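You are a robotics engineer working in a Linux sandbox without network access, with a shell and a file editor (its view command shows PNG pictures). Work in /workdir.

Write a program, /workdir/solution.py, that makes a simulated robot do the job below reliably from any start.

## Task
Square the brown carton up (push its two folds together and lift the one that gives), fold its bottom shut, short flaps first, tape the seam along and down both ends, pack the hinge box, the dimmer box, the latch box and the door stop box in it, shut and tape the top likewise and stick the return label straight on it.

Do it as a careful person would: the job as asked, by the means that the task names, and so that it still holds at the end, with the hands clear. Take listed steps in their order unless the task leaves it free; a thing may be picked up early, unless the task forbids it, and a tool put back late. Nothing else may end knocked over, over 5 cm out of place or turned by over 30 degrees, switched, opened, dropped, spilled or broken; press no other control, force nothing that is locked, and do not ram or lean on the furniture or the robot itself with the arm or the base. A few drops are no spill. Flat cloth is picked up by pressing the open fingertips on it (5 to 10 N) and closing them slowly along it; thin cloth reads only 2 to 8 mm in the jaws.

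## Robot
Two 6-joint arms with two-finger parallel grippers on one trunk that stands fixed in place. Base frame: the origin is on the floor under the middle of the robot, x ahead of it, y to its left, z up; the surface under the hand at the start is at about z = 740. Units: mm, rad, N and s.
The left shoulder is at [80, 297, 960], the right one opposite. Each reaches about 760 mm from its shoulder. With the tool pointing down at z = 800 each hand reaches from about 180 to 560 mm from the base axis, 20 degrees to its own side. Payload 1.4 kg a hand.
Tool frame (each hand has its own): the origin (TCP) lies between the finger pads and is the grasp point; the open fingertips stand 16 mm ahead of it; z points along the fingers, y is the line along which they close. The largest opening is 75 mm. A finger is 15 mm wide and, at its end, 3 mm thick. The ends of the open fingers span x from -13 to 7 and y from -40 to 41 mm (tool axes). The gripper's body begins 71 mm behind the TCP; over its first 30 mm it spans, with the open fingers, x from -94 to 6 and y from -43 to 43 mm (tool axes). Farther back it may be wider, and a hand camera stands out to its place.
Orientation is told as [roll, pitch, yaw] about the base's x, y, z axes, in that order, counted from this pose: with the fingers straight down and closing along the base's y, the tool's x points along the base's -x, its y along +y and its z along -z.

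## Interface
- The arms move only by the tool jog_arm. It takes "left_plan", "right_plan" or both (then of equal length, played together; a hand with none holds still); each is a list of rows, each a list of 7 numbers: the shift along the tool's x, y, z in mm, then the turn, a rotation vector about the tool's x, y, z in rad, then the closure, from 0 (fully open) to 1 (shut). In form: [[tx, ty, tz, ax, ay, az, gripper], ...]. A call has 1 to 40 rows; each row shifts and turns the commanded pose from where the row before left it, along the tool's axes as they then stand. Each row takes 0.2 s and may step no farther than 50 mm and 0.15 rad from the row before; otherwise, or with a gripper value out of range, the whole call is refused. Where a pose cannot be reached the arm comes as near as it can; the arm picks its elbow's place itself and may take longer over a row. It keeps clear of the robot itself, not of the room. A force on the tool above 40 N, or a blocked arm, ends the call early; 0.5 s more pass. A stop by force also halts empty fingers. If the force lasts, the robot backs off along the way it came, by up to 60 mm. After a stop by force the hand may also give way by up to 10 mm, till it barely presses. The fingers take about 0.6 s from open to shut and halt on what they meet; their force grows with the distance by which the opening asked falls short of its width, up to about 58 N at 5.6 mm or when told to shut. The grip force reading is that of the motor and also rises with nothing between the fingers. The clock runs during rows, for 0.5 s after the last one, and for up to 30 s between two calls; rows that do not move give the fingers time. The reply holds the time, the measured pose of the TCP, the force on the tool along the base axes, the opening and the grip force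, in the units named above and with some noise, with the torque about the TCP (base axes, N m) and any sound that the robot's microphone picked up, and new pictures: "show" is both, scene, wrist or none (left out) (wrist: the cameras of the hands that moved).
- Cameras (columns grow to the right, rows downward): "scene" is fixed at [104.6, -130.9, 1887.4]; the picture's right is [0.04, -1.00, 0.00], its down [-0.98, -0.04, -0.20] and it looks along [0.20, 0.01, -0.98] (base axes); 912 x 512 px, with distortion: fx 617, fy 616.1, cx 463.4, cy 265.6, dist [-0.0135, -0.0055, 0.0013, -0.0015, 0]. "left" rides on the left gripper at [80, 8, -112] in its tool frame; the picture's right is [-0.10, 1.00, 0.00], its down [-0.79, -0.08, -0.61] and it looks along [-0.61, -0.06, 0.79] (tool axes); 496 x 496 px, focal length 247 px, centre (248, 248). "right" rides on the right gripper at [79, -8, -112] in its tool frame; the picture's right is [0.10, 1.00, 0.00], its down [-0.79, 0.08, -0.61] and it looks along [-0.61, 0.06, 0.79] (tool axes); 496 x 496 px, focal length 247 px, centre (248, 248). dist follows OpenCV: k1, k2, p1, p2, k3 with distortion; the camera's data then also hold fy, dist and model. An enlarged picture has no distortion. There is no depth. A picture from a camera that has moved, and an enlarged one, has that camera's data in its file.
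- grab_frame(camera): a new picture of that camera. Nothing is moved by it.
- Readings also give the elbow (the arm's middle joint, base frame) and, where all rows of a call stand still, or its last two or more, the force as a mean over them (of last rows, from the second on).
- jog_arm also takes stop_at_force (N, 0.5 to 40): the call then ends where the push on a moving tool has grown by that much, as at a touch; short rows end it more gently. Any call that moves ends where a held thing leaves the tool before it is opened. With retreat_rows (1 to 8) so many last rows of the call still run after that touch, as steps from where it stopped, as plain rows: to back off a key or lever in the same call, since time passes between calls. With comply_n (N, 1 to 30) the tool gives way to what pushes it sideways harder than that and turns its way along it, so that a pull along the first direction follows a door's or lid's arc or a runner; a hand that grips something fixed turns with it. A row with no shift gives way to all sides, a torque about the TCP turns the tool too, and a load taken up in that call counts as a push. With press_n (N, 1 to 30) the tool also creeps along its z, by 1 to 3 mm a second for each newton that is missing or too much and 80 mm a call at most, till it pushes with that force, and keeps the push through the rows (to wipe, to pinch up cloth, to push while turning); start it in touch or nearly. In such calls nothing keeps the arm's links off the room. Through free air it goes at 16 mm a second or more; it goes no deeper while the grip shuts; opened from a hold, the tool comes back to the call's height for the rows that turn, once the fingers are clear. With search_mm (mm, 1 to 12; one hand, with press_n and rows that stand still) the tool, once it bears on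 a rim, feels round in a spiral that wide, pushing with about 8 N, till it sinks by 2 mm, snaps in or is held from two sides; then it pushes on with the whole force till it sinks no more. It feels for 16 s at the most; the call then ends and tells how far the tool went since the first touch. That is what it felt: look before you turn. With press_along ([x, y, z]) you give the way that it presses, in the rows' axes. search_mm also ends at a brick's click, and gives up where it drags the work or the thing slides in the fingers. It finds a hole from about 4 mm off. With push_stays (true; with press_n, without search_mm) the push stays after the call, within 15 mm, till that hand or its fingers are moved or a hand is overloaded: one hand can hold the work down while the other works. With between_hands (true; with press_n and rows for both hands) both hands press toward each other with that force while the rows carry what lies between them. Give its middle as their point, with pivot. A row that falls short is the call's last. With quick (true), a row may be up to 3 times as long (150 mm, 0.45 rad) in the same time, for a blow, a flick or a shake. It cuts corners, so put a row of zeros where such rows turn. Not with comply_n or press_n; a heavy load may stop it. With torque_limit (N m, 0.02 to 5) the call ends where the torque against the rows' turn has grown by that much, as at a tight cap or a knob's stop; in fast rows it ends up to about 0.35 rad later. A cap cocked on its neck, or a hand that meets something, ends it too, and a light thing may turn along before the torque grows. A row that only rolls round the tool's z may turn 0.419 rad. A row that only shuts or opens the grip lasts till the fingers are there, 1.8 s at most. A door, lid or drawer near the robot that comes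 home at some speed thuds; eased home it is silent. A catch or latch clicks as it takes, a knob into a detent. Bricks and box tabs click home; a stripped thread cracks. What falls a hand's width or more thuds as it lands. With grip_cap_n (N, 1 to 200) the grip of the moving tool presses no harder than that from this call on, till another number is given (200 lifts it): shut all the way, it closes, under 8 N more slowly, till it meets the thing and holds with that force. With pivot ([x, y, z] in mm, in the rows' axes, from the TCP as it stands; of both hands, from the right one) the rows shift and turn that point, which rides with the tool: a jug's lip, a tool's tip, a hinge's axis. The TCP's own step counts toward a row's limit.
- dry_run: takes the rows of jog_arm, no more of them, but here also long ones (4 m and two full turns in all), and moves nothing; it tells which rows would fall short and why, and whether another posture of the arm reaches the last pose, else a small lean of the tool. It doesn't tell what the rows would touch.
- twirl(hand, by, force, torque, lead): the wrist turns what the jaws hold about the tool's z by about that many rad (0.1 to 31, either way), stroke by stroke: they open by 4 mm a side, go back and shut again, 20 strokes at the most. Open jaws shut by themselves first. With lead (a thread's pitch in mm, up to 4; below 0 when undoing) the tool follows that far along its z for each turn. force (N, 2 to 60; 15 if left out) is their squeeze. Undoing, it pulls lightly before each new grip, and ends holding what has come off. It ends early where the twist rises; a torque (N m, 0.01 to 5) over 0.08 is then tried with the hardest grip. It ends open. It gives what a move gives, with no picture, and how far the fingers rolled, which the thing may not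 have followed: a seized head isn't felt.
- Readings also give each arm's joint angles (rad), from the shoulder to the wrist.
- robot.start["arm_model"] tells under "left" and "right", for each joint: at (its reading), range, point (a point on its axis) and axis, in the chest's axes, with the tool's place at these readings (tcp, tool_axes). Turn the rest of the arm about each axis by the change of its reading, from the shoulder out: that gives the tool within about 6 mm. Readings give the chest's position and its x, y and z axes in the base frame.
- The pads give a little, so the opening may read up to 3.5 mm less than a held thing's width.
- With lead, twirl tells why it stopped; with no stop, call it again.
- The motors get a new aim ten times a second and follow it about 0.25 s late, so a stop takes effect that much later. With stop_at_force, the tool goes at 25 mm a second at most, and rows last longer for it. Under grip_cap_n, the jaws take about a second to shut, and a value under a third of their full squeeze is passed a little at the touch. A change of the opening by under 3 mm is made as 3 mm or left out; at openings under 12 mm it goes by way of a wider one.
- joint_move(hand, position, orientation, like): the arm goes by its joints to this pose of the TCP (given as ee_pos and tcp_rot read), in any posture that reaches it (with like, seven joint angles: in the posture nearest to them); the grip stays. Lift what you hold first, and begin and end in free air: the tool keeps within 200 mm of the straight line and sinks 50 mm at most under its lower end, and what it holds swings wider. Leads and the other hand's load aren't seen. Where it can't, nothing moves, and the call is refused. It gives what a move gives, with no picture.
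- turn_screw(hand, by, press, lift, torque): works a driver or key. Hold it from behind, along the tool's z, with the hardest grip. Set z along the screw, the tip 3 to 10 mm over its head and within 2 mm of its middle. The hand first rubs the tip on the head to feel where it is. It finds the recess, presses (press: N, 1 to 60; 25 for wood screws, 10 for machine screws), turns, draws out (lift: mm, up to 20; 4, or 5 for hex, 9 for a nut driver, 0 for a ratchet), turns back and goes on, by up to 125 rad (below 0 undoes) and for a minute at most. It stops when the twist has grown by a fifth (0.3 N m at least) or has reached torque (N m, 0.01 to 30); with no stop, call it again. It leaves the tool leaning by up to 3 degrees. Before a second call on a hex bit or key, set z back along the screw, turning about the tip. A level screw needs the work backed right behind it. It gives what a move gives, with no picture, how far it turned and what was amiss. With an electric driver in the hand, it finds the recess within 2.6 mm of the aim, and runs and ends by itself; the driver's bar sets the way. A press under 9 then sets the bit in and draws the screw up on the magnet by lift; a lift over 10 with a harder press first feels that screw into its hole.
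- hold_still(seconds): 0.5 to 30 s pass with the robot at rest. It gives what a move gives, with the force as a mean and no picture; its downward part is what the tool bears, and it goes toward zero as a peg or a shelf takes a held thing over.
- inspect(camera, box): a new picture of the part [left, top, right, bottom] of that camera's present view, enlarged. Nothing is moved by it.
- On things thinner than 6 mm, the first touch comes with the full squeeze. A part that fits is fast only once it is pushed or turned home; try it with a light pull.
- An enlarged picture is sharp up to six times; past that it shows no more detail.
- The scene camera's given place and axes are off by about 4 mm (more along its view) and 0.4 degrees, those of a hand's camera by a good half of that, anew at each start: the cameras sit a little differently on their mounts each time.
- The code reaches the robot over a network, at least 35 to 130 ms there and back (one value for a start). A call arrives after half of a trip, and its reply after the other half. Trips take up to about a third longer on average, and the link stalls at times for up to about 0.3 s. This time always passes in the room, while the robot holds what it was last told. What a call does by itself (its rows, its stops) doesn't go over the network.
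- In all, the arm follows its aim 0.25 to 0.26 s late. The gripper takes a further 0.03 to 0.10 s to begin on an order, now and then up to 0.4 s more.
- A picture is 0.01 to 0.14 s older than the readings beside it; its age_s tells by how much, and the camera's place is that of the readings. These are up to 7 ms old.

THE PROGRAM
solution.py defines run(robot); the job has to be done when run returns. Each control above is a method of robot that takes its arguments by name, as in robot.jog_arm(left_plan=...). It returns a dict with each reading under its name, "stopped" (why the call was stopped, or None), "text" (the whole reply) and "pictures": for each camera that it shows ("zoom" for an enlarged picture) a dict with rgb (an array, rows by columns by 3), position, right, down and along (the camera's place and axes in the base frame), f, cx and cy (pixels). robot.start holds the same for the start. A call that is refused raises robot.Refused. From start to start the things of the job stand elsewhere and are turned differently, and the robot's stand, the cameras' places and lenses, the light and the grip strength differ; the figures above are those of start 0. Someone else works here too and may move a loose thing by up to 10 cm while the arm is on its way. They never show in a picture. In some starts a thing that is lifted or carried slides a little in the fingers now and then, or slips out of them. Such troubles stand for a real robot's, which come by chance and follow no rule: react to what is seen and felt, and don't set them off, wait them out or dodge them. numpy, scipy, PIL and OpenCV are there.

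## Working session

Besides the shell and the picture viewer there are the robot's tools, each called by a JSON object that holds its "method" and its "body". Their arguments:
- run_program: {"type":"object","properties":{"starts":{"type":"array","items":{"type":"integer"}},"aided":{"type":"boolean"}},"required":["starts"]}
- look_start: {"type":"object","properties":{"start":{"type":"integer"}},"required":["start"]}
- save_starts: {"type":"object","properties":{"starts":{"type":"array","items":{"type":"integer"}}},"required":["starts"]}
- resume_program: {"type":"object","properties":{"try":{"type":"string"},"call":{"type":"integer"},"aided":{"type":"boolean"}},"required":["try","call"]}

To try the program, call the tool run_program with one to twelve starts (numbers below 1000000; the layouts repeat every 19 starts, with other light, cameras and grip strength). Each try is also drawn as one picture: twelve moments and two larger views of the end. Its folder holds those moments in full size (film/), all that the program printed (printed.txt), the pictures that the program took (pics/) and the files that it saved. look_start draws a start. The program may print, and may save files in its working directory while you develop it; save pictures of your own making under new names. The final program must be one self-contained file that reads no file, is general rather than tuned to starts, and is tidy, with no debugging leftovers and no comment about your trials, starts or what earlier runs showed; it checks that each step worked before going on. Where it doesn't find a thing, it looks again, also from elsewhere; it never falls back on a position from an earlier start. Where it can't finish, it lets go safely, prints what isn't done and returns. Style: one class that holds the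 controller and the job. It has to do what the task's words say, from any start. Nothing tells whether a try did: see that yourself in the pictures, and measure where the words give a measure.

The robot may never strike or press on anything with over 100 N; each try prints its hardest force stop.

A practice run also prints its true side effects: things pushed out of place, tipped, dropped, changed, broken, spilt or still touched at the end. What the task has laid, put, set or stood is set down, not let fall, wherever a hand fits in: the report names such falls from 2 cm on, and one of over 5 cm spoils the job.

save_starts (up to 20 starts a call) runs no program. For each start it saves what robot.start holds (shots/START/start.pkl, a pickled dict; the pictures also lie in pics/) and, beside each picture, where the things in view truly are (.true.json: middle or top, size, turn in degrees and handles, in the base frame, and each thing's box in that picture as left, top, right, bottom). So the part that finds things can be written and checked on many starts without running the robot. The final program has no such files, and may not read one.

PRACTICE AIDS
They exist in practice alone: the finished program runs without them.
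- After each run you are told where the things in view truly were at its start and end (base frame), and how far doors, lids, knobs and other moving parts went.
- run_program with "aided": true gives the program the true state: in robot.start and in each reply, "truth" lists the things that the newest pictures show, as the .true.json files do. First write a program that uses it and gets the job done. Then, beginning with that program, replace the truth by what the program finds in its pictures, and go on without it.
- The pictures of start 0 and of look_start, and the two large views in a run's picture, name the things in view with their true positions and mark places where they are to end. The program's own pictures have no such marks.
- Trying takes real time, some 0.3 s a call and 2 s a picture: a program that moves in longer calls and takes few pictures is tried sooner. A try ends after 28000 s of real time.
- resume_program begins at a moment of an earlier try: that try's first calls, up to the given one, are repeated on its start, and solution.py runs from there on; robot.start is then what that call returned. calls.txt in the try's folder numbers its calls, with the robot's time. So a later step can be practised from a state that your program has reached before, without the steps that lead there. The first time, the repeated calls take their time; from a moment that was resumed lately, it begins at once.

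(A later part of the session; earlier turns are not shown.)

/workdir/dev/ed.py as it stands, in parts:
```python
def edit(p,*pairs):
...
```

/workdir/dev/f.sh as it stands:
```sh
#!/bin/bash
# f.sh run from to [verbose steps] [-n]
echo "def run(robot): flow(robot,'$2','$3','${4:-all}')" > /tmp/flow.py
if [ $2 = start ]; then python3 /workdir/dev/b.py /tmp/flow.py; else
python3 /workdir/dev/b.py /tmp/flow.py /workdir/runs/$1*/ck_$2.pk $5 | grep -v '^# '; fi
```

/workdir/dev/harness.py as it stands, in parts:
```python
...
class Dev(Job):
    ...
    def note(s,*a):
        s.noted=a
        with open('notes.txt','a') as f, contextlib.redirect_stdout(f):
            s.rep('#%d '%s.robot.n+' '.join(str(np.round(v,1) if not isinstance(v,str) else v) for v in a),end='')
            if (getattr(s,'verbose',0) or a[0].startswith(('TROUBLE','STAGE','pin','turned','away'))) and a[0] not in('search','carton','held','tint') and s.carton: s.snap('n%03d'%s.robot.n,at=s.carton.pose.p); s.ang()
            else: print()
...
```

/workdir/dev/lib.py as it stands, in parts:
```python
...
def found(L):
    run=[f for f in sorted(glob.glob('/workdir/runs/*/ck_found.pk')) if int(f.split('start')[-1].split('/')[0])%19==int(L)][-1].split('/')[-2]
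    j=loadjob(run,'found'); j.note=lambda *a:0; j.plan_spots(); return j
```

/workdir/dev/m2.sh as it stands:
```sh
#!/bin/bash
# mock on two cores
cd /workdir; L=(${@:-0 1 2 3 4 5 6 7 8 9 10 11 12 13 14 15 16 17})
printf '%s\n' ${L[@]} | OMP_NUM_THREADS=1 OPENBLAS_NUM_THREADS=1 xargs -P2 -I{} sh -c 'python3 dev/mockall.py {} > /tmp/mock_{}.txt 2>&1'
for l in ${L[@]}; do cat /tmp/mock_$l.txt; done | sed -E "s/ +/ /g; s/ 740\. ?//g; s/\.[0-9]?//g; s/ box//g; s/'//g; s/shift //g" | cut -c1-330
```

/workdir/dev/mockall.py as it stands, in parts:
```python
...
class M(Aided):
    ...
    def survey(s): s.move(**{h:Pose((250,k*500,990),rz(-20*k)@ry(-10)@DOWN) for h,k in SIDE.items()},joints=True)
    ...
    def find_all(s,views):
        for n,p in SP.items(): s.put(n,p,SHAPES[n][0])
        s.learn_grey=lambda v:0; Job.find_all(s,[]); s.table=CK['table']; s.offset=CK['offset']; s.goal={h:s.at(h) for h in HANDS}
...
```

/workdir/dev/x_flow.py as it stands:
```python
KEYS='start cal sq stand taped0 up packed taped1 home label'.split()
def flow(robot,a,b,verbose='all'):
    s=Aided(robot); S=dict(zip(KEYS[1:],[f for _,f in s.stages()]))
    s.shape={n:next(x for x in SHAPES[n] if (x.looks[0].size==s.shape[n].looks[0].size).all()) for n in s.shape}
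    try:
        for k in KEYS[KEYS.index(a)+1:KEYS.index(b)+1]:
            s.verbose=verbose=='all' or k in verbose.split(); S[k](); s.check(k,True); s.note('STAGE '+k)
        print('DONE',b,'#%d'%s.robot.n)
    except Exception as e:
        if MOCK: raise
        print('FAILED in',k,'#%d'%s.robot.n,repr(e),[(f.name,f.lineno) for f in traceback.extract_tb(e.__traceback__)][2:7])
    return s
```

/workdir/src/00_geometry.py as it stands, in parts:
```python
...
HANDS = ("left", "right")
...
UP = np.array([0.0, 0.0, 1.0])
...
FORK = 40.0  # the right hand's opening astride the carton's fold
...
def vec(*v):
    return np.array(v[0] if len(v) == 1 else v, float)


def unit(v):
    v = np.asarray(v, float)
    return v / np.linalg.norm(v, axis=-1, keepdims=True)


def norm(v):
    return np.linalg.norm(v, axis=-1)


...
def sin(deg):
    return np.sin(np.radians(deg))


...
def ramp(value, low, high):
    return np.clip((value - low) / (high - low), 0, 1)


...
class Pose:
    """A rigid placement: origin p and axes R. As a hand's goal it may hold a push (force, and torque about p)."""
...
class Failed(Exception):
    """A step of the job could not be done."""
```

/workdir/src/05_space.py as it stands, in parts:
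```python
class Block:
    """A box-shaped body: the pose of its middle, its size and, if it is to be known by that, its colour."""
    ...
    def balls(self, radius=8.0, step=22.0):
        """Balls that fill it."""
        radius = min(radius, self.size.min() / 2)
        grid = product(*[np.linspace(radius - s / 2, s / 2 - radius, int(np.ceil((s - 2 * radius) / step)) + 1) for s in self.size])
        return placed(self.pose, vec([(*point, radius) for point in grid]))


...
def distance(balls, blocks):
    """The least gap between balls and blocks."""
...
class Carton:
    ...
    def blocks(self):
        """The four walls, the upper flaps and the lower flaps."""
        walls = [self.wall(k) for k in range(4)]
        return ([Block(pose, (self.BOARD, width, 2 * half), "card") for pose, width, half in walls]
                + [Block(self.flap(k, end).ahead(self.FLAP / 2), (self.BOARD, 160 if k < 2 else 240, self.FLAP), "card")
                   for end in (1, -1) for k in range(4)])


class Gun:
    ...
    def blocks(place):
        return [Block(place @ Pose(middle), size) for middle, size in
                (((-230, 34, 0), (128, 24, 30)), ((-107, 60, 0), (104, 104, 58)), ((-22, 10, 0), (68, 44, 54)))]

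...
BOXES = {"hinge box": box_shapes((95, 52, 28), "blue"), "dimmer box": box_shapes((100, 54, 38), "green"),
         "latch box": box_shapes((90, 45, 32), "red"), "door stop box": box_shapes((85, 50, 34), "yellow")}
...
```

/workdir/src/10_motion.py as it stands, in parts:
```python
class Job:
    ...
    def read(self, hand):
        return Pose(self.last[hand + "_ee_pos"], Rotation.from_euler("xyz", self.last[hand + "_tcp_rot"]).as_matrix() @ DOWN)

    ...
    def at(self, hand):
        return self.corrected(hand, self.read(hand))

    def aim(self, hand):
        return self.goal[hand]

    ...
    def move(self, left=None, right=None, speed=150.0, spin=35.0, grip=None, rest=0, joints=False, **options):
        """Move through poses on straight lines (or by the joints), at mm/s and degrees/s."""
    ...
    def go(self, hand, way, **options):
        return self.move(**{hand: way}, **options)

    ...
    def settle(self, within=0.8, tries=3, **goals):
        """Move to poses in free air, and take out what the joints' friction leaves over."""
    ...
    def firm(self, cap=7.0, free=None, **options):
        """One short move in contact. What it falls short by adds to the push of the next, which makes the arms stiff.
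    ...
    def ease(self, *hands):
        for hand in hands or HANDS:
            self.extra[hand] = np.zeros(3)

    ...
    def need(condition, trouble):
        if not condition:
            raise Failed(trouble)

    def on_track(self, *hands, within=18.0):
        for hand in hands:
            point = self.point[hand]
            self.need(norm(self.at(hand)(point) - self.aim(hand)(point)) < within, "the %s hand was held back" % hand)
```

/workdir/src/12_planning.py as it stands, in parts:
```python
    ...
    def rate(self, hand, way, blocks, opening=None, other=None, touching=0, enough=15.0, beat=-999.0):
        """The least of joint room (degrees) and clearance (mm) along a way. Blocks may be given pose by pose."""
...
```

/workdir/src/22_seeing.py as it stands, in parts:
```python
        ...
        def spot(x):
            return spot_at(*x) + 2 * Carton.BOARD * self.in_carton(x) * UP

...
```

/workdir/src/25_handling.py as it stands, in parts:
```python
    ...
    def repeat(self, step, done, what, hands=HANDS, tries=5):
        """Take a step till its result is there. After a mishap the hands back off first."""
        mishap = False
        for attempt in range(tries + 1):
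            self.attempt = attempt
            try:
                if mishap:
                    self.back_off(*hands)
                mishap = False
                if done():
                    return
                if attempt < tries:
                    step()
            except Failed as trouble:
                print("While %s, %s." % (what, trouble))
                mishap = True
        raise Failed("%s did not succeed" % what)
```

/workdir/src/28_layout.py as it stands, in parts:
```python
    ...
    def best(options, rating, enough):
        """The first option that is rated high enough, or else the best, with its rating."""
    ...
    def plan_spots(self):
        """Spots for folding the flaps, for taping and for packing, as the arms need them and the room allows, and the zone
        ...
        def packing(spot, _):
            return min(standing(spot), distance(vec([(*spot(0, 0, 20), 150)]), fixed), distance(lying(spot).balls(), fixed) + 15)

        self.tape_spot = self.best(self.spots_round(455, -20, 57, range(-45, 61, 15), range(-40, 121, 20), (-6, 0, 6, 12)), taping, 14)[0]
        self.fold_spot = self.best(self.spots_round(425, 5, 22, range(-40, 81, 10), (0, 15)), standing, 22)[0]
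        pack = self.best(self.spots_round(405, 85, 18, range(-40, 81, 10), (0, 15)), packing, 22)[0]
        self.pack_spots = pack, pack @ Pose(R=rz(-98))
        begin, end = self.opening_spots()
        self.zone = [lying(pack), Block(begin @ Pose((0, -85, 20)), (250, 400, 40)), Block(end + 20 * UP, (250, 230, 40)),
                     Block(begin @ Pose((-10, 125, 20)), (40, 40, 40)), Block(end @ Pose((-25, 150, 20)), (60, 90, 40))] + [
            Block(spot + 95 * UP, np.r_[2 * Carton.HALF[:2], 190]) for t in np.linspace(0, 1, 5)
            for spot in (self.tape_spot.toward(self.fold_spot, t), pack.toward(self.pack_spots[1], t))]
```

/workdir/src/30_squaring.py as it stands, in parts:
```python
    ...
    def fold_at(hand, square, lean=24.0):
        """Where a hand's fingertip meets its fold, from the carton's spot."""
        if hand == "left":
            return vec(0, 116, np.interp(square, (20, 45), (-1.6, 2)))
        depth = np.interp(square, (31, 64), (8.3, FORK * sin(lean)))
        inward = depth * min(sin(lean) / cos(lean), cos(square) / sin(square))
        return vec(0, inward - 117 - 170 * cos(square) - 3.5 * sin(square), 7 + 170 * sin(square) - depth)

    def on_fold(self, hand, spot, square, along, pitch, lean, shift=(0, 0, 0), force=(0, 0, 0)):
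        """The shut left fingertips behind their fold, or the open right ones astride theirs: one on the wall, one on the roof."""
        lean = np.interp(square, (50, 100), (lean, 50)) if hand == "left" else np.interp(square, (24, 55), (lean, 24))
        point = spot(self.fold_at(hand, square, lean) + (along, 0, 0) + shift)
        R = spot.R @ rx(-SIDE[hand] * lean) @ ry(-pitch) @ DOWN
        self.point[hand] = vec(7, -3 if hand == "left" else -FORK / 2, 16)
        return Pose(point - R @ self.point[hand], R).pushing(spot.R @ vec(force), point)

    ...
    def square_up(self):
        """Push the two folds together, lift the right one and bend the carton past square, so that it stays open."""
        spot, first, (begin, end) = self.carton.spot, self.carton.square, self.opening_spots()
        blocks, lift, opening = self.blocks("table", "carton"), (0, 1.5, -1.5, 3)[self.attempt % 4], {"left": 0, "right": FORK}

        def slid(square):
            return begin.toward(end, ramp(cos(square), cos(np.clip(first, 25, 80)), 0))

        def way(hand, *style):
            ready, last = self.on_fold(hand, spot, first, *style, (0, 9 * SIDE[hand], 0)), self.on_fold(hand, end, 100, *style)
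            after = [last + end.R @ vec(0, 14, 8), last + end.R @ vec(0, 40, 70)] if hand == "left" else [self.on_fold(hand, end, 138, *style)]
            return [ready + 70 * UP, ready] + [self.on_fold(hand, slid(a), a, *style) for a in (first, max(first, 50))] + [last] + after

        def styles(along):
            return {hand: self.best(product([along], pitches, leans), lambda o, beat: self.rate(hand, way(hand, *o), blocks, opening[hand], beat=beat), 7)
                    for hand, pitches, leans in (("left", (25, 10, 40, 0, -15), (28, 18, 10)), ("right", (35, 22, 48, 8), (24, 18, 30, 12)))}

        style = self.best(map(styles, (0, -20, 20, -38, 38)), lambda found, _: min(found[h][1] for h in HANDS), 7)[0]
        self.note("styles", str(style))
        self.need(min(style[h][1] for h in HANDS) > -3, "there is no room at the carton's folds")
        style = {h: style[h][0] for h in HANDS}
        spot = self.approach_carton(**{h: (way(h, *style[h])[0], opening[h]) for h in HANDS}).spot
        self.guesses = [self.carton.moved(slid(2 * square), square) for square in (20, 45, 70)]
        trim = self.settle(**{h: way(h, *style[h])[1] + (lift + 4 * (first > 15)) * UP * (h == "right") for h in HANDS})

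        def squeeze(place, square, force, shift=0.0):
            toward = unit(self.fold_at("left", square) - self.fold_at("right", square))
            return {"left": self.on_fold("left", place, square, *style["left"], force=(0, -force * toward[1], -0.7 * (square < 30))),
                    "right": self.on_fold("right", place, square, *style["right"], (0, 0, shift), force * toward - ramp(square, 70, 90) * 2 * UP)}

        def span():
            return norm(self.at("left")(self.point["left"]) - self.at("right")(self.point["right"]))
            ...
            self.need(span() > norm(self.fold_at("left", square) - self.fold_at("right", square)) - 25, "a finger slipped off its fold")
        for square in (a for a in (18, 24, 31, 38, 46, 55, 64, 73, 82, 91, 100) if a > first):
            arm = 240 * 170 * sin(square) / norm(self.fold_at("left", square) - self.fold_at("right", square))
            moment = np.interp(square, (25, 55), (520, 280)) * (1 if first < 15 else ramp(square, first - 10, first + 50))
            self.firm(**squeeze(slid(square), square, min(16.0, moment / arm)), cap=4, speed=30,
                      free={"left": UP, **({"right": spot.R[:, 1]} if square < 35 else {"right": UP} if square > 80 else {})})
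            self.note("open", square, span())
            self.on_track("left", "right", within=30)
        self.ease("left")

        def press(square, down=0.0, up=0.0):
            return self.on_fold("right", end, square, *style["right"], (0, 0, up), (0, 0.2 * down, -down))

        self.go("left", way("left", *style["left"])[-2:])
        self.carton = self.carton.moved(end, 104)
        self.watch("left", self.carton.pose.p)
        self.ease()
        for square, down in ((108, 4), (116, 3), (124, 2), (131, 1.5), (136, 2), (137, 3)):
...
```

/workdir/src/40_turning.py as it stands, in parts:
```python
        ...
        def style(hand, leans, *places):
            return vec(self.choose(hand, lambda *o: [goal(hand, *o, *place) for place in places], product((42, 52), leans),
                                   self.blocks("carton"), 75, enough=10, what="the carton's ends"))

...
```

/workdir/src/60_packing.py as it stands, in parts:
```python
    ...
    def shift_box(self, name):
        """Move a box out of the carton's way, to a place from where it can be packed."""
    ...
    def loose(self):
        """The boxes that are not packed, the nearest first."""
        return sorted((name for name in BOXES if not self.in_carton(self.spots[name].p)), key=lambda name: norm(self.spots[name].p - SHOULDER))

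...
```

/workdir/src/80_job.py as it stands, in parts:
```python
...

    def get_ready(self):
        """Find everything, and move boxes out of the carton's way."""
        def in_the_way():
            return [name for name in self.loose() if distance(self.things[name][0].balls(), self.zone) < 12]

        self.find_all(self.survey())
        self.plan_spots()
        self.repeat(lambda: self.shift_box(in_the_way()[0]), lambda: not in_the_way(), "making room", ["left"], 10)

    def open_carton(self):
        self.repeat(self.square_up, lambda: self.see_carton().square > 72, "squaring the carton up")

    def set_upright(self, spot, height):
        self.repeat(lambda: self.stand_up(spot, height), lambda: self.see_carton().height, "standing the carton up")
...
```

```bash
cd /workdir && for r in 0 9; do echo == $r; grep -E ' (press|open|bend|TROUBLE|styles)' runs/074_start$r/notes.txt | head -24 | sed -E 's/  +/ /g; s/ P\(0,0,0\)//g' | cut -c1-150; done
```

```text
== 0
#73 styles {'left': ((38, -15, 10), np.float64(8.38518180372716)), 'right': ((38, 8, 24), 15.0)} |l e(1,1,0) w75 |r e(2,-2,1) w75
#83 press 2 0 407.0 |l e(3,5,19) P(0,0,-1) w0 |r e(0,-1,1) w40
#84 press 2 8 397.3 |l e(4,3,19) P(1,-8,-1) w0 |r e(1,7,3) P(-1,8,0) w40
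#85 press 2 8 396.1 |l e(-34,-5,21) P(1,-8,-1) w0 |r e(1,7,3) P(-1,8,0) w40
#86 press 10 8 396.0 |l e(-34,-5,21) P(1,-8,-1) w0 |r e(-1,5,-3) P(-1,8,-1) w40
#87 press 10 16 390.1 |l e(-30,-7,22) P(2,-16,-1) w0 |r e(0,8,-1) P(-2,16,-1) w41
#88 press 13 19 388.1 |l e(-29,-9,22) P(2,-19,-1) w0 |r e(1,7,-1) P(-2,19,-2) w41
#89 open 18 389.2 |l e(-22,-6,9) P(2,-16,-1) w0 |r e(2,2,-4) P(-2,16,-2) w41
#90 open 24 392.2 |l e(-20,-4,7) P(3,-11,-1) w0 |r e(2,-3,-3) P(-2,12,-1) w41
#91 open 31 393.2 |l e(0,3,5) P(4,-7,0) w0 |r e(-3,-5,-3) P(-1,8,0) w40
#92 open 38 394.1 |l e(4,9,4) P(4,-5,0) w0 |r e(-2,-9,-2) P(-1,6,1) w40
#93 open 46 393.8 |l e(3,17,3) P(4,-4,0) w0 |r e(-1,-13,0) P(-1,5,1) w40
#94 open 55 393.0 |l e(2,26,2) P(3,-5,0) w0 |r e(3,-19,-1) P(0,5,0) w41
#95 open 64 390.0 |l e(3,34,3) P(2,-6,0) w0 |r e(7,-27,0) P(0,6,-1) w41
#95 TROUBLE the left hand was held back |l e(3,34,3) P(2,-6,0) w0 |r e(7,-27,0) P(0,6,-1) w41 () None
#104 styles {'left': ((0, 25, 28), np.float64(11.386355075087291)), 'right': ((0, 35, 24), 15.0)} |l e(2,1,0) w75 |r e(1,0,0) w75
#114 press 2 0 408.5 |l e(4,6,7) P(0,0,-1) w0 |r e(1,-2,0) w40
#115 press 2 8 396.2 |l e(4,4,8) P(1,-8,-1) w0 |r e(2,8,4) P(-1,8,0) w40
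#116 press 2 8 395.9 |l e(0,7,7) P(1,-8,-1) w0 |r e(-1,11,3) P(-1,8,0) w40
#117 press 10 8 395.8 |l e(0,7,7) P(1,-8,-1) w0 |r e(-5,9,-2) P(-1,8,-1) w40
#118 press 10 16 390.0 |l e(8,1,8) P(2,-16,-1) w0 |r e(-4,9,1) P(-2,16,-1) w41
#119 press 13 19 387.6 |l e(10,-1,9) P(2,-19,-1) w0 |r e(-4,8,0) P(-2,19,-2) w41
#120 open 18 387.9 |l e(7,-1,4) P(2,-16,-1) w0 |r e(-4,6,-1) P(-2,16,-2) w41
#121 open 24 387.2 |l e(6,0,2) P(0,-11,-1) w0 |r e(-1,4,0) P(-1,12,-3) w41
== 9
#29 styles {'left': ((-38, 25, 10), np.float64(10.442879800452118)), 'right': ((-38, 48, 18), np.float64(8.007810189363434))} |l e(0,2,-1) w75 |r e(-1
#39 press 2 0 409.2 |l e(1,6,9) P(0,0,-1) w0 |r e(0,-2,0) w40
#40 press 2 8 395.6 |l e(2,4,10) P(2,-8,-1) w0 |r e(-4,9,0) P(-2,8,0) w41
#41 press 2 8 395.2 |l e(9,4,10) P(2,-8,-1) w0 |r e(-1,8,1) P(-2,8,0) w41
#42 press 10 8 395.8 |l e(9,4,10) P(2,-8,-1) w0 |r e(-7,4,-6) P(-2,8,-1) w41
#43 press 10 16 390.1 |l e(10,2,11) P(5,-15,-1) w0 |r e(-12,7,-7) P(-5,15,-1) w41
#44 press 13 19 387.7 |l e(10,1,11) P(5,-18,-1) w0 |r e(-16,6,-11) P(-5,18,-2) w42
#45 open 18 390.0 |l e(8,2,5) P(5,-15,-1) w0 |r e(-13,2,-11) P(-5,15,-2) w41
#46 open 24 392.4 |l e(7,3,4) P(2,-12,-1) w0 |r e(-2,0,-3) P(-3,12,-1) w41
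#47 open 31 395.1 |l e(5,8,2) P(0,-8,0) w0 |r e(2,-1,0) P(-2,8,-1) w41
#48 open 38 396.3 |l e(2,15,1) P(-1,-7,0) w0 |r e(4,-2,2) P(-2,6,0) w41
#49 open 46 396.6 |l e(-1,23,0) P(-1,-7,0) w0 |r e(7,-6,3) P(-2,4,1) w41
#50 open 55 396.5 |l e(-5,36,0) P(0,-6,0) w0 |r e(9,-8,5) P(-2,3,1) w40
#50 TROUBLE the left hand was held back |l e(-5,36,0) P(0,-6,0) w0 |r e(9,-8,5) P(-2,3,1) w40 lw=2 (419,155,780) -73.0
#59 styles {'left': ((20, 25, 28), 15.0), 'right': ((20, 8, 12), np.float64(8.218609493034283))} |l e(-1,0,-2) w75 |r e(1,0,-2) w75
#69 press 2 0 412.9 |l e(-11,7,13) P(0,0,-1) w0 |r e(1,-3,3) w40
#70 press 2 8 394.0 |l e(-12,4,14) P(2,-8,-1) w0 |r e(-3,12,4) P(-2,8,0) w41
#71 press 2 8 394.0 |l e(-2,5,14) P(2,-8,-1) w0 |r e(4,13,4) P(-2,8,0) w41
#72 press 10 8 394.6 |l e(-2,5,14) P(2,-8,-1) w0 |r e(-8,7,-7) P(-2,8,-1) w41
#73 press 10 16 387.8 |l e(-2,3,14) P(5,-15,-1) w0 |r e(-8,12,-3) P(-5,15,-1) w41
#74 press 13 19 385.1 |l e(9,1,15) P(5,-18,-1) w0 |r e(-10,8,-5) P(-5,18,-2) w42
#75 open 18 387.7 |l e(13,2,6) P(5,-15,-1) w0 |r e(-7,5,-8) P(-5,15,-2) w41
#76 open 24 391.5 |l e(11,3,5) P(1,-10,-1) w0 |r e(-1,1,-2) P(-3,12,-1) w41
#77 open 31 394.6 |l e(9,9,3) P(-1,-7,0) w0 |r e(1,0,0) P(-2,8,0) w41
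```

```bash
cd /workdir && cat > /tmp/e.py <<'EOF'
exec(open('/workdir/dev/ed.py').read())
edit('30',
('''            return vec(0, 116, np.interp(square, (20, 45), (-1.6, 2)))
        depth = np.interp(square, (31, 64), (8.3, FORK * sin(lean)))
''','''            return vec(0, 116, 3)
        depth = np.interp(square, (31, 64), (min(8.3, FORK * sin(lean) - 2), FORK * sin(lean)))
'''),
('''        """Push the two folds together, lift the right one and bend the carton past square, so that it stays open."""
''','''        """Push the two folds together, lift the right one and bend the carton past square, so that it stays open. The fingers
        bear at the folds' ends, where only the long sides reach out: a push on the short sides would hold the carton flat."""
'''),
('''        blocks, lift, opening = self.blocks("table", "carton"), (0, 1.5, -1.5, 3)[self.attempt % 4], {"left": 0, "right": FORK}
''','''        blocks, opening = self.blocks("table", "carton"), {"left": 0, "right": FORK}
'''),
('(0, -20, 20, -38, 38)','(60, -68, 68, -76)'),
(('''        trim = self.settle(**{h: way(h, *style[h])[1] + (lift''','''        self.ease("left")
'''),'''        trim = self.settle(**{h: way(h, *style[h])[1] + 4 * UP * (h == "left" or first > 15) for h in HANDS})

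        def squeeze(place, square, force, down=0):
            toward = unit(self.fold_at("left", square) - self.fold_at("right", square))
            return {"left": self.on_fold("left", place, square, *style["left"], (0, 0, -5 * down), (0, -force * toward[1], -down)),
                    "right": self.on_fold("right", place, square, *style["right"], force=force * toward - ramp(square, 70, 90) * 2 * UP)}

        def span():
            return norm(self.at("left")(self.point["left"]) - self.at("right")(self.point["right"]))

        def push(*steps):
            for place, square, *forces in steps:
                self.move(**{h: goal + trim[h] for h, goal in squeeze(place, square, *forces).items()}, speed=35, rest=2)
                self.note("press", square, forces, span())
                self.need(span() > norm(self.fold_at("left", square) - self.fold_at("right", square)) - 30, "a finger slipped off its fold")
            return span()

        self.go("left", self.aim("left") - 10 * UP, speed=35)
        flat = push((spot, first, 0, 1), (spot, first, 8 if first < 15 else 1.5, 1))
        if first < 15:
            push((spot, first + 2, 8), (begin, first + 2, 8), (begin, 10, 8), (begin, 10, 15), (begin, 13, 18 + 2 * self.attempt))
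        for square in (a for a in (18, 24, 31, 38, 46, 55, 64, 73, 82, 91, 100) if a > first):
            arm = 240 * 170 * sin(square) / norm(self.fold_at("left", square) - self.fold_at("right", square))
            moment = 520 * (1 if first < 15 else ramp(square, first, first + 35))
            self.firm(**squeeze(slid(square), square, min(16.0, moment / arm)), cap=4, speed=30,
                      free={"right": spot.R[:, 1]} if square < 35 else {"right": UP} if square > 80 else {})
            self.note("open", square, span())
            if square == 31 and first < 15 and span() > flat - 7:
                push((begin, 10, 7), (begin, 2, 5, 1), (begin, 2, 0, 1))
                raise Failed("the folds did not give")
            self.on_track("left", "right", within=30)
'''))
EOF
python3 /tmp/e.py; cat dev/ed.py; sed -n 50,85p src/30_squaring.py; dev/m2.sh | grep -E '!!|rror'; for l in $(seq 0 17); do grep styles /tmp/mock/$l/notes.txt | head -1 | sed -E 's/np.float64//g; s/\.[0-9]+//g; s/\|.*//'; done
```

```text
def edit(p,*pairs):
    import glob
    p=p if '/' in p else glob.glob('/workdir/src/%s*'%p)[0]
    s=open(p).read()
    for a,b in pairs:
        if isinstance(a,tuple):
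            i=s.index(a[0]); j=s.index(a[1],i) if a[1] else len(s); s=s[:i]+b+s[j:]
        else:
            assert a in s,(p,a); s=s.replace(a,b)
    open(p,'w').write(s)
        self.need(min(style[h][1] for h in HANDS) > -3, "there is no room at the carton's folds")
        style = {h: style[h][0] for h in HANDS}
        spot = self.approach_carton(**{h: (way(h, *style[h])[0], opening[h]) for h in HANDS}).spot
        self.guesses = [self.carton.moved(slid(2 * square), square) for square in (20, 45, 70)]
        trim = self.settle(**{h: way(h, *style[h])[1] + 4 * UP * (h == "left" or first > 15) for h in HANDS})

        def squeeze(place, square, force, down=0):
            toward = unit(self.fold_at("left", square) - self.fold_at("right", square))
            return {"left": self.on_fold("left", place, square, *style["left"], (0, 0, -5 * down), (0, -force * toward[1], -down)),
                    "right": self.on_fold("right", place, square, *style["right"], force=force * toward - ramp(square, 70, 90) * 2 * UP)}

        def span():
            return norm(self.at("left")(self.point["left"]) - self.at("right")(self.point["right"]))

        def push(*steps):
            for place, square, *forces in steps:
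                self.move(**{h: goal + trim[h] for h, goal in squeeze(place, square, *forces).items()}, speed=35, rest=2)
                self.note("press", square, forces, span())
                self.need(span() > norm(self.fold_at("left", square) - self.fold_at("right", square)) - 30, "a finger slipped off its fold")
            return span()

        self.go("left", self.aim("left") - 10 * UP, speed=35)
        flat = push((spot, first, 0, 1), (spot, first, 8 if first < 15 else 1.5, 1))
        if first < 15:
            push((spot, first + 2, 8), (begin, first + 2, 8), (begin, 10, 8), (begin, 10, 15), (begin, 13, 18 + 2 * self.attempt))
        for square in (a for a in (18, 24, 31, 38, 46, 55, 64, 73, 82, 91, 100) if a > first):
            arm = 240 * 170 * sin(square) / norm(self.fold_at("left", square) - self.fold_at("right", square))
            moment = 520 * (1 if first < 15 else ramp(square, first, first + 35))
            self.firm(**squeeze(slid(square), square, min(16.0, moment / arm)), cap=4, speed=30,
                      free={"right": spot.R[:, 1]} if square < 35 else {"right": UP} if square > 80 else {})
            self.note("open", square, span())
            if square == 31 and first < 15 and span() > flat - 7:
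                push((begin, 10, 7), (begin, 2, 5, 1), (begin, 2, 0, 1))
                raise Failed("the folds did not give")
            self.on_track("left", "right", within=30)
        self.ease("left")
!! there is no room at the cartons folds
!! ~~~~^^^^^^^^^^^^^^^^^^^^^^ | File "<string>", line 7, in flow | File "<string>", line 2039, in open_carton | File "<string>", line 1248, in repeat |Failed: squaring the carton up did not succeed |
!! ~~~~^^^^^^^^^^^^^^^^^^^^^^ | File "<string>", line 7, in flow | File "<string>", line 2039, in open_carton | File "<string>", line 1248, in repeat |Failed: squaring the carton up did not succeed |
!! ~~~~^^^^^^^^^^^^^^^^^^^^^^ | File "<string>", line 7, in flow | File "<string>", line 2039, in open_carton | File "<string>", line 1248, in repeat |Failed: squaring the carton up did not succeed |
!! ~~~~^^^^^^^^^^^^^^^^^^^^^^ | File "<string>", line 7, in flow | File "<string>", line 2039, in open_carton | File "<string>", line 1248, in repeat |Failed: squaring the carton up did not succeed |
!! ~~~~^^^^^^^^^^^^^^^^^^^^^^ | File "<string>", line 7, in flow | File "<string>", line 2039, in open_carton | File "<string>", line 1248, in repeat |Failed: squaring the carton up did not succeed |
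!! ~~~~^^^^^^^^^^^^^^^^^^^^^^ | File "<string>", line 7, in flow | File "<string>", line 2039, in open_carton | File "<string>", line 1248, in repeat |Failed: squaring the carton up did not succeed |
!! ~~~~^^^^^^^^^^^^^^^^^^^^^^ | File "<string>", line 7, in flow | File "<string>", line 2039, in open_carton | File "<string>", line 1248, in repeat |Failed: squaring the carton up did not succeed |
!! ~~~~^^^^^^^^^^^^^^^^^^^^^^ | File "<string>", line 7, in flow | File "<string>", line 2039, in open_carton | File "<string>", line 1248, in repeat |Failed: squaring the carton up did not succeed |
!! ~~~~^^^^^^^^^^^^^^^^^^^^^^ | File "<string>", line 7, in flow | File "<string>", line 2039, in open_carton | File "<string>", line 1248, in repeat |Failed: squaring the carton up did not succeed |
!! ~~~~^^^^^^^^^^^^^^^^^^^^^^ | File "<string>", line 7, in flow | File "<string>", line 2039, in open_carton | File "<string>", line 1248, in repeat |Failed: squaring the carton up did not succeed |
!! ~~~~^^^^^^^^^^^^^^^^^^^^^^ | File "<string>", line 7, in flow | File "<string>", line 2039, in open_carton | File "<string>", line 1248, in repeat |Failed: squaring the carton up did not succeed |
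!! ~~~~^^^^^^^^^^^^^^^^^^^^^^ | File "<string>", line 7, in flow | File "<string>", line 2039, in open_carton | File "<string>", line 1248, in repeat |Failed: squaring the carton up did not succeed |
!! ~~~~^^^^^^^^^^^^^^^^^^^^^^ | File "<string>", line 7, in flow | File "<string>", line 2039, in open_carton | File "<string>", line 1248, in repeat |Failed: squaring the carton up did not succeed |
!! ~~~~^^^^^^^^^^^^^^^^^^^^^^ | File "<string>", line 7, in flow | File "<string>", line 2039, in open_carton | File "<string>", line 1248, in repeat |Failed: squaring the carton up did not succeed |
!! ~~~~^^^^^^^^^^^^^^^^^^^^^^ | File "<string>", line 7, in flow | File "<string>", line 2039, in open_carton | File "<string>", line 1248, in repeat |Failed: squaring the carton up did not succeed |
!! ~~~~^^^^^^^^^^^^^^^^^^^^^^ | File "<string>", line 7, in flow | File "<string>", line 2039, in open_carton | File "<string>", line 1248, in repeat |Failed: squaring the carton up did not succeed |
#29 styles {'left': ((60, 0, 28), (7)), 'right': ((60, 22, 24), 15)} 
#3 styles {'left': ((-68, 0, 28), (-3)), 'right': ((-68, 35, 18), (11))} 
#3 styles {'left': ((60, 25, 28), (9)), 'right': ((60, 35, 18), (11))} 
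#3 styles {'left': ((-68, 25, 28), 15), 'right': ((-68, 35, 24), 15)} 
#3 styles {'left': ((-68, 25, 28), 15), 'right': ((-68, 35, 24), 15)} 
#3 styles {'left': ((60, 25, 28), 15), 'right': ((60, 35, 18), (8))} 
#16 styles {'left': ((-68, 25, 28), (7)), 'right': ((-68, 22, 24), (7))} 
#3 styles {'left': ((-76, -15, 10), (6)), 'right': ((-76, 22, 24), 15)} 
#3 styles {'left': ((-68, 0, 28), (14)), 'right': ((-68, 8, 12), (4))} 
#3 styles {'left': ((-68, 10, 28), (8)), 'right': ((-68, 35, 24), (13))} 
#3 styles {'left': ((-68, 25, 28), (12)), 'right': ((-68, 8, 24), (8))} 
#16 styles {'left': ((60, 25, 28), 15), 'right': ((60, 35, 24), 15)} 
#16 styles {'left': ((60, 25, 28), 15), 'right': ((60, 48, 18), (8))} 
#29 styles {'left': ((-68, 0, 28), (12)), 'right': ((-68, 35, 24), 15)} 
#16 styles {'left': ((60, 40, 28), (10)), 'right': ((60, 35, 18), (7))} 
#3 styles {'left': ((-68, 25, 28), (8)), 'right': ((-68, 35, 24), 15)} 
#16 styles {'left': ((60, 25, 18), (7)), 'right': ((60, 35, 24), 15)} 
#3 styles {'left': ((60, 25, 28), 15), 'right': ((60, 22, 24), (7))} 
```

```bash
cd /workdir && cat > /tmp/e.py <<'EOF'
exec(open('/workdir/dev/ed.py').read())
edit('30',
('''            if square == 31 and first < 15 and span() > flat - 7:
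                push((begin, 10, 7), (begin, 2, 5, 1), (begin, 2, 0, 1))
                raise Failed("the folds did not give")
''','''            stiff = square == 31 and first < 15 and span() > flat - 7
            if stiff:
                push((begin, 10, 7), (begin, 2, 5, 1), (begin, 2, 0, 1))
            self.need(not stiff, "the folds did not give")
'''))
EOF
python3 /tmp/e.py; cat dev/plan.py | head -30; python3 dev/plan.py 1 7 8 0; grep -n "def why" -A14 dev/lib.py
```

```text
exec(open('/workdir/dev/lib.py').read())
ims=[]
for L in sys.argv[1:]:
    run=[f for f in sorted(glob.glob('/workdir/runs/*/ck_found.pk')) if int(f.split('start')[-1].split('/')[0])%19==int(L)][-1].split('/')[-2]
    j=loadjob(run,'found'); j.note=lambda *a:0; j.plan_spots()
    v=j.scene; v.rgb=pickle.load(open('/workdir/shots/%s/start.pkl'%L,'rb'))['pictures']['scene']['rgb']
    sc=.55; im=np.ascontiguousarray(rect(v,(0,0,740),(0,-1,0),(1,0,0),(-750,650),(100,850),sc,100))
    px=lambda P:np.int32(np.c_[(750-P[:,1])*sc,(850-P[:,0])*sc])
    for bs,c in ((j.zone,(255,0,255)),(j.blocks('table'),(0,255,0))):
        for b in bs: cv2.polylines(im,[cv2.convexHull(px(b.corners()))],True,c,1)
    cv2.polylines(im,[px(j.table[:,0])],True,(255,255,0),1); ims.append(im)
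tile(ims,2)
63:def why(j,hand,way,opening,*without):
64-    for p in way:
65-        b=j.balls(hand,p,opening); G={n:distance(b,j.blocks(*[m for m in ['table','trunk','carton',*j.things] if m!=n])) for n in ['table','trunk','carton',*j.things] if n not in without}
66-        n=min(G,key=G.get); print(I(p.p),'room %.0f'%j.room(hand,p),I(np.degrees(inverse(hand,p)[0])),n,'%.0f'%G[n])
67-def found(L):
68-    run=[f for f in sorted(glob.glob('/workdir/runs/*/ck_found.pk')) if int(f.split('start')[-1].split('/')[0])%19==int(L)][-1].split('/')[-2]
69-    j=loadjob(run,'found'); j.note=lambda *a:0; j.plan_spots(); return j
```

View /tmp/m.png

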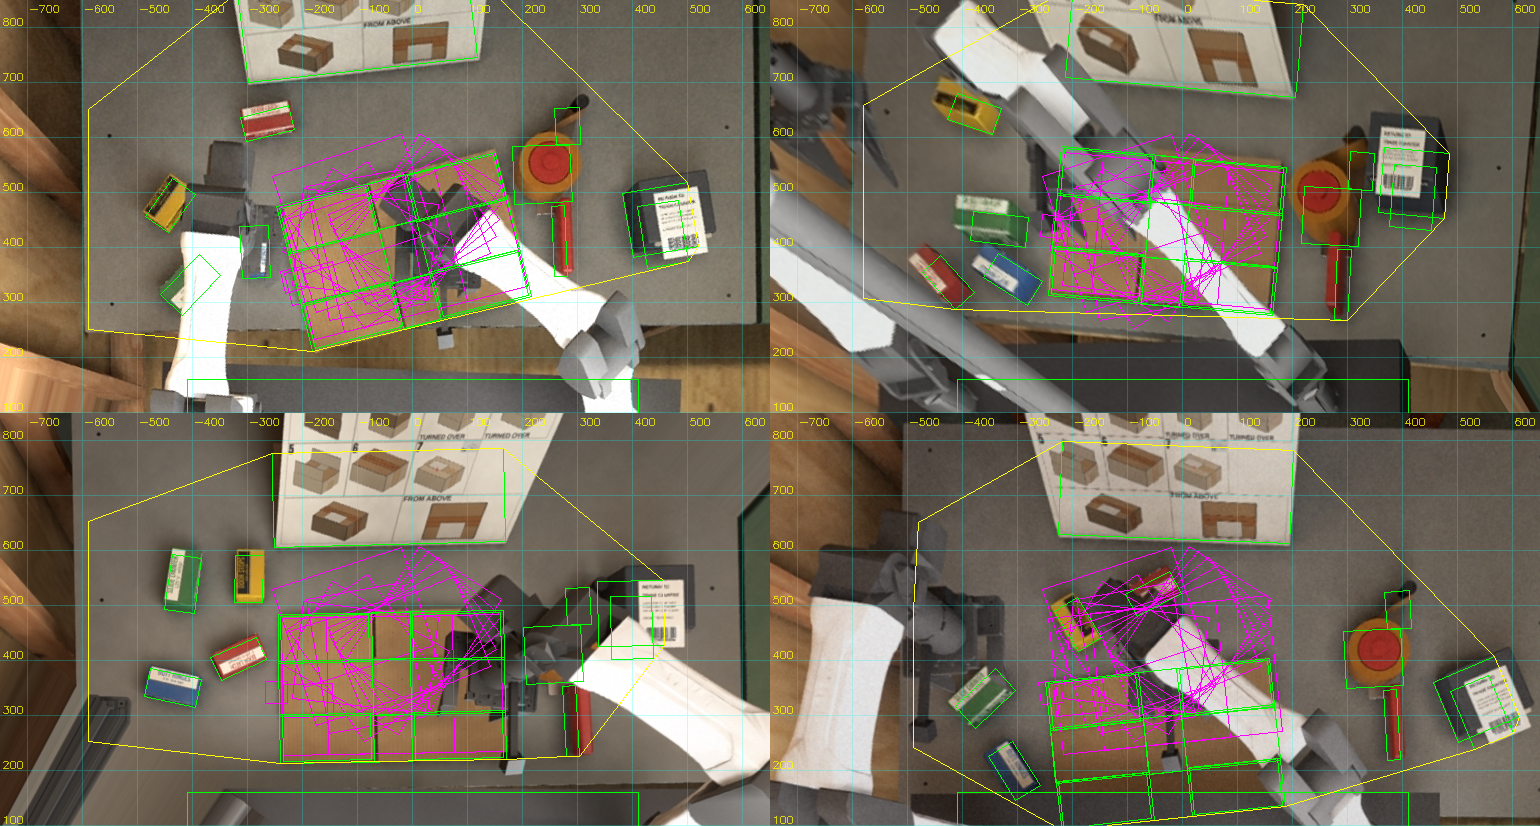

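```bash
cd /workdir && cat > /tmp/e.py <<'EOF'
exec(open('/workdir/dev/ed.py').read())
edit('30',
('''        blocks, opening = self.blocks("table", "carton"), {"left": 0, "right": FORK}
''','''        opening = {"left": 0, "right": FORK}
'''),
(('''        def styles(along):''','''        style = {h: style[h][0]'''),'''        def styles(along, blocks):
            return {hand: self.best(product([along], pitches, leans), lambda o, beat: self.rate(hand, way(hand, *o), blocks, opening[hand], beat=beat), 7)
                    for hand, pitches, leans in (("left", (25, 10, 40, 0, -15), (28, 18, 10)), ("right", (35, 22, 48, 8), (24, 18, 30, 12)))}

        def plan(*without):
            return self.best((styles(along, self.blocks("table", "carton", *without)) for along in (60, -68, 68, -76)),
                             lambda found, _: min(found[h][1] for h in HANDS), 7)

        if plan()[1] < min(5, plan(*BOXES)[1]):
            self.zone += [Block(place @ Pose((0, 160, 20)), (200, 80, 40)) for place in (spot, begin)]
            self.make_room()
        style, room = plan()
        self.note("styles", str(style))
        self.need(room > -3, "there is no room at the carton's folds")
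'''),
('18 + 2 * self.attempt','20'))
edit('28',('''Block(end + 20 * UP, (250, 230, 40)),
                     Block(begin @ Pose((-10, 125, 20)), (40, 40, 40)), Block(end @ Pose((-25, 150, 20)), (60, 90, 40))] + [''','''Block(end + 20 * UP, (250, 230, 40))] + ['''))
edit('80',(('''    def get_ready(self):''','''    def open_carton'''),'''    def get_ready(self):
        self.find_all(self.survey())
        self.plan_spots()
        self.make_room()

    def make_room(self):
        """Move boxes out of the carton's way."""
        def in_the_way():
            return [name for name in self.loose() if distance(self.things[name][0].balls(), self.zone) < 12]

        self.repeat(lambda: self.shift_box(in_the_way()[0]), lambda: not in_the_way(), "making room", ["left"], 10)

'''))
edit('25',('''            self.attempt = attempt
''',''))
EOF
python3 /tmp/e.py; grep -n "attempt" src/*.py dev/mockall.py | cut -c1-120; dev/m2.sh | grep -E '!!|rror'; for l in 1 7 8; do grep styles /tmp/mock/$l/notes.txt | head -1 | sed -E 's/np.float64//g; s/\.[0-9]+//g; s/\|.*//'; done; dev/f.sh 0 start sq none
```

```text
src/12_planning.py:72:        for attempt in range(1500):
src/12_planning.py:73:            own, far = trees[attempt % 2], trees[1 - attempt % 2]
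src/12_planning.py:74:            wish = ends[0] + random.uniform(0, 1, 6) * (ends[1] - ends[0]) + random.normal(0, 0.3 
src/12_planning.py:83:                path = (own[-1] + meeting[::-1])[::1 - 2 * (attempt % 2)]
src/25_handling.py:84:        for attempt in range(tries + 1):
src/25_handling.py:91:                if attempt < tries:
!! File "<string>", line 7, in flow | File "<string>", line 2076, in label | File "<string>", line 1240, in repeat | File "<string>", line 45, in labelled |AttributeError: M object has no attribute attempt |
!! File "<string>", line 7, in flow | File "<string>", line 2076, in label | File "<string>", line 1240, in repeat | File "<string>", line 45, in labelled |AttributeError: M object has no attribute attempt |
!! File "<string>", line 7, in flow | File "<string>", line 2076, in label | File "<string>", line 1240, in repeat | File "<string>", line 45, in labelled |AttributeError: M object has no attribute attempt |
!! File "<string>", line 7, in flow | File "<string>", line 2076, in label | File "<string>", line 1240, in repeat | File "<string>", line 45, in labelled |AttributeError: M object has no attribute attempt |
!! File "<string>", line 7, in flow | File "<string>", line 2076, in label | File "<string>", line 1240, in repeat | File "<string>", line 45, in labelled |AttributeError: M object has no attribute attempt |
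!! File "<string>", line 7, in flow | File "<string>", line 2076, in label | File "<string>", line 1240, in repeat | File "<string>", line 45, in labelled |AttributeError: M object has no attribute attempt |
!! File "<string>", line 7, in flow | File "<string>", line 2076, in label | File "<string>", line 1240, in repeat | File "<string>", line 45, in labelled |AttributeError: M object has no attribute attempt |
!! File "<string>", line 7, in flow | File "<string>", line 2076, in label | File "<string>", line 1240, in repeat | File "<string>", line 45, in labelled |AttributeError: M object has no attribute attempt |
!! File "<string>", line 7, in flow | File "<string>", line 2076, in label | File "<string>", line 1240, in repeat | File "<string>", line 45, in labelled |AttributeError: M object has no attribute attempt |
!! File "<string>", line 7, in flow | File "<string>", line 2076, in label | File "<string>", line 1240, in repeat | File "<string>", line 45, in labelled |AttributeError: M object has no attribute attempt |
!! File "<string>", line 7, in flow | File "<string>", line 2076, in label | File "<string>", line 1240, in repeat | File "<string>", line 45, in labelled |AttributeError: M object has no attribute attempt |
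!! File "<string>", line 7, in flow | File "<string>", line 2076, in label | File "<string>", line 1240, in repeat | File "<string>", line 45, in labelled |AttributeError: M object has no attribute attempt |
!! File "<string>", line 7, in flow | File "<string>", line 2076, in label | File "<string>", line 1240, in repeat | File "<string>", line 45, in labelled |AttributeError: M object has no attribute attempt |
!! File "<string>", line 7, in flow | File "<string>", line 2076, in label | File "<string>", line 1240, in repeat | File "<string>", line 45, in labelled |AttributeError: M object has no attribute attempt |
!! File "<string>", line 7, in flow | File "<string>", line 2076, in label | File "<string>", line 1240, in repeat | File "<string>", line 45, in labelled |AttributeError: M object has no attribute attempt |
 !! room right -2 call 235
!! File "<string>", line 7, in flow | File "<string>", line 2076, in label | File "<string>", line 1240, in repeat | File "<string>", line 45, in labelled |AttributeError: M object has no attribute attempt |
!! File "<string>", line 7, in flow | File "<string>", line 2076, in label | File "<string>", line 1240, in repeat | File "<string>", line 45, in labelled |AttributeError: M object has no attribute attempt |
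!! File "<string>", line 7, in flow | File "<string>", line 2076, in label | File "<string>", line 1240, in repeat | File "<string>", line 45, in labelled |AttributeError: M object has no attribute attempt |
#16 styles {'left': ((-68, -15, 28), 15), 'right': ((-68, 35, 18), (11))} 
#3 styles {'left': ((-76, -15, 10), (6)), 'right': ((-76, 22, 24), 15)} 
#3 styles {'left': ((-68, 0, 28), (14)), 'right': ((-68, 8, 12), (4))} 
```

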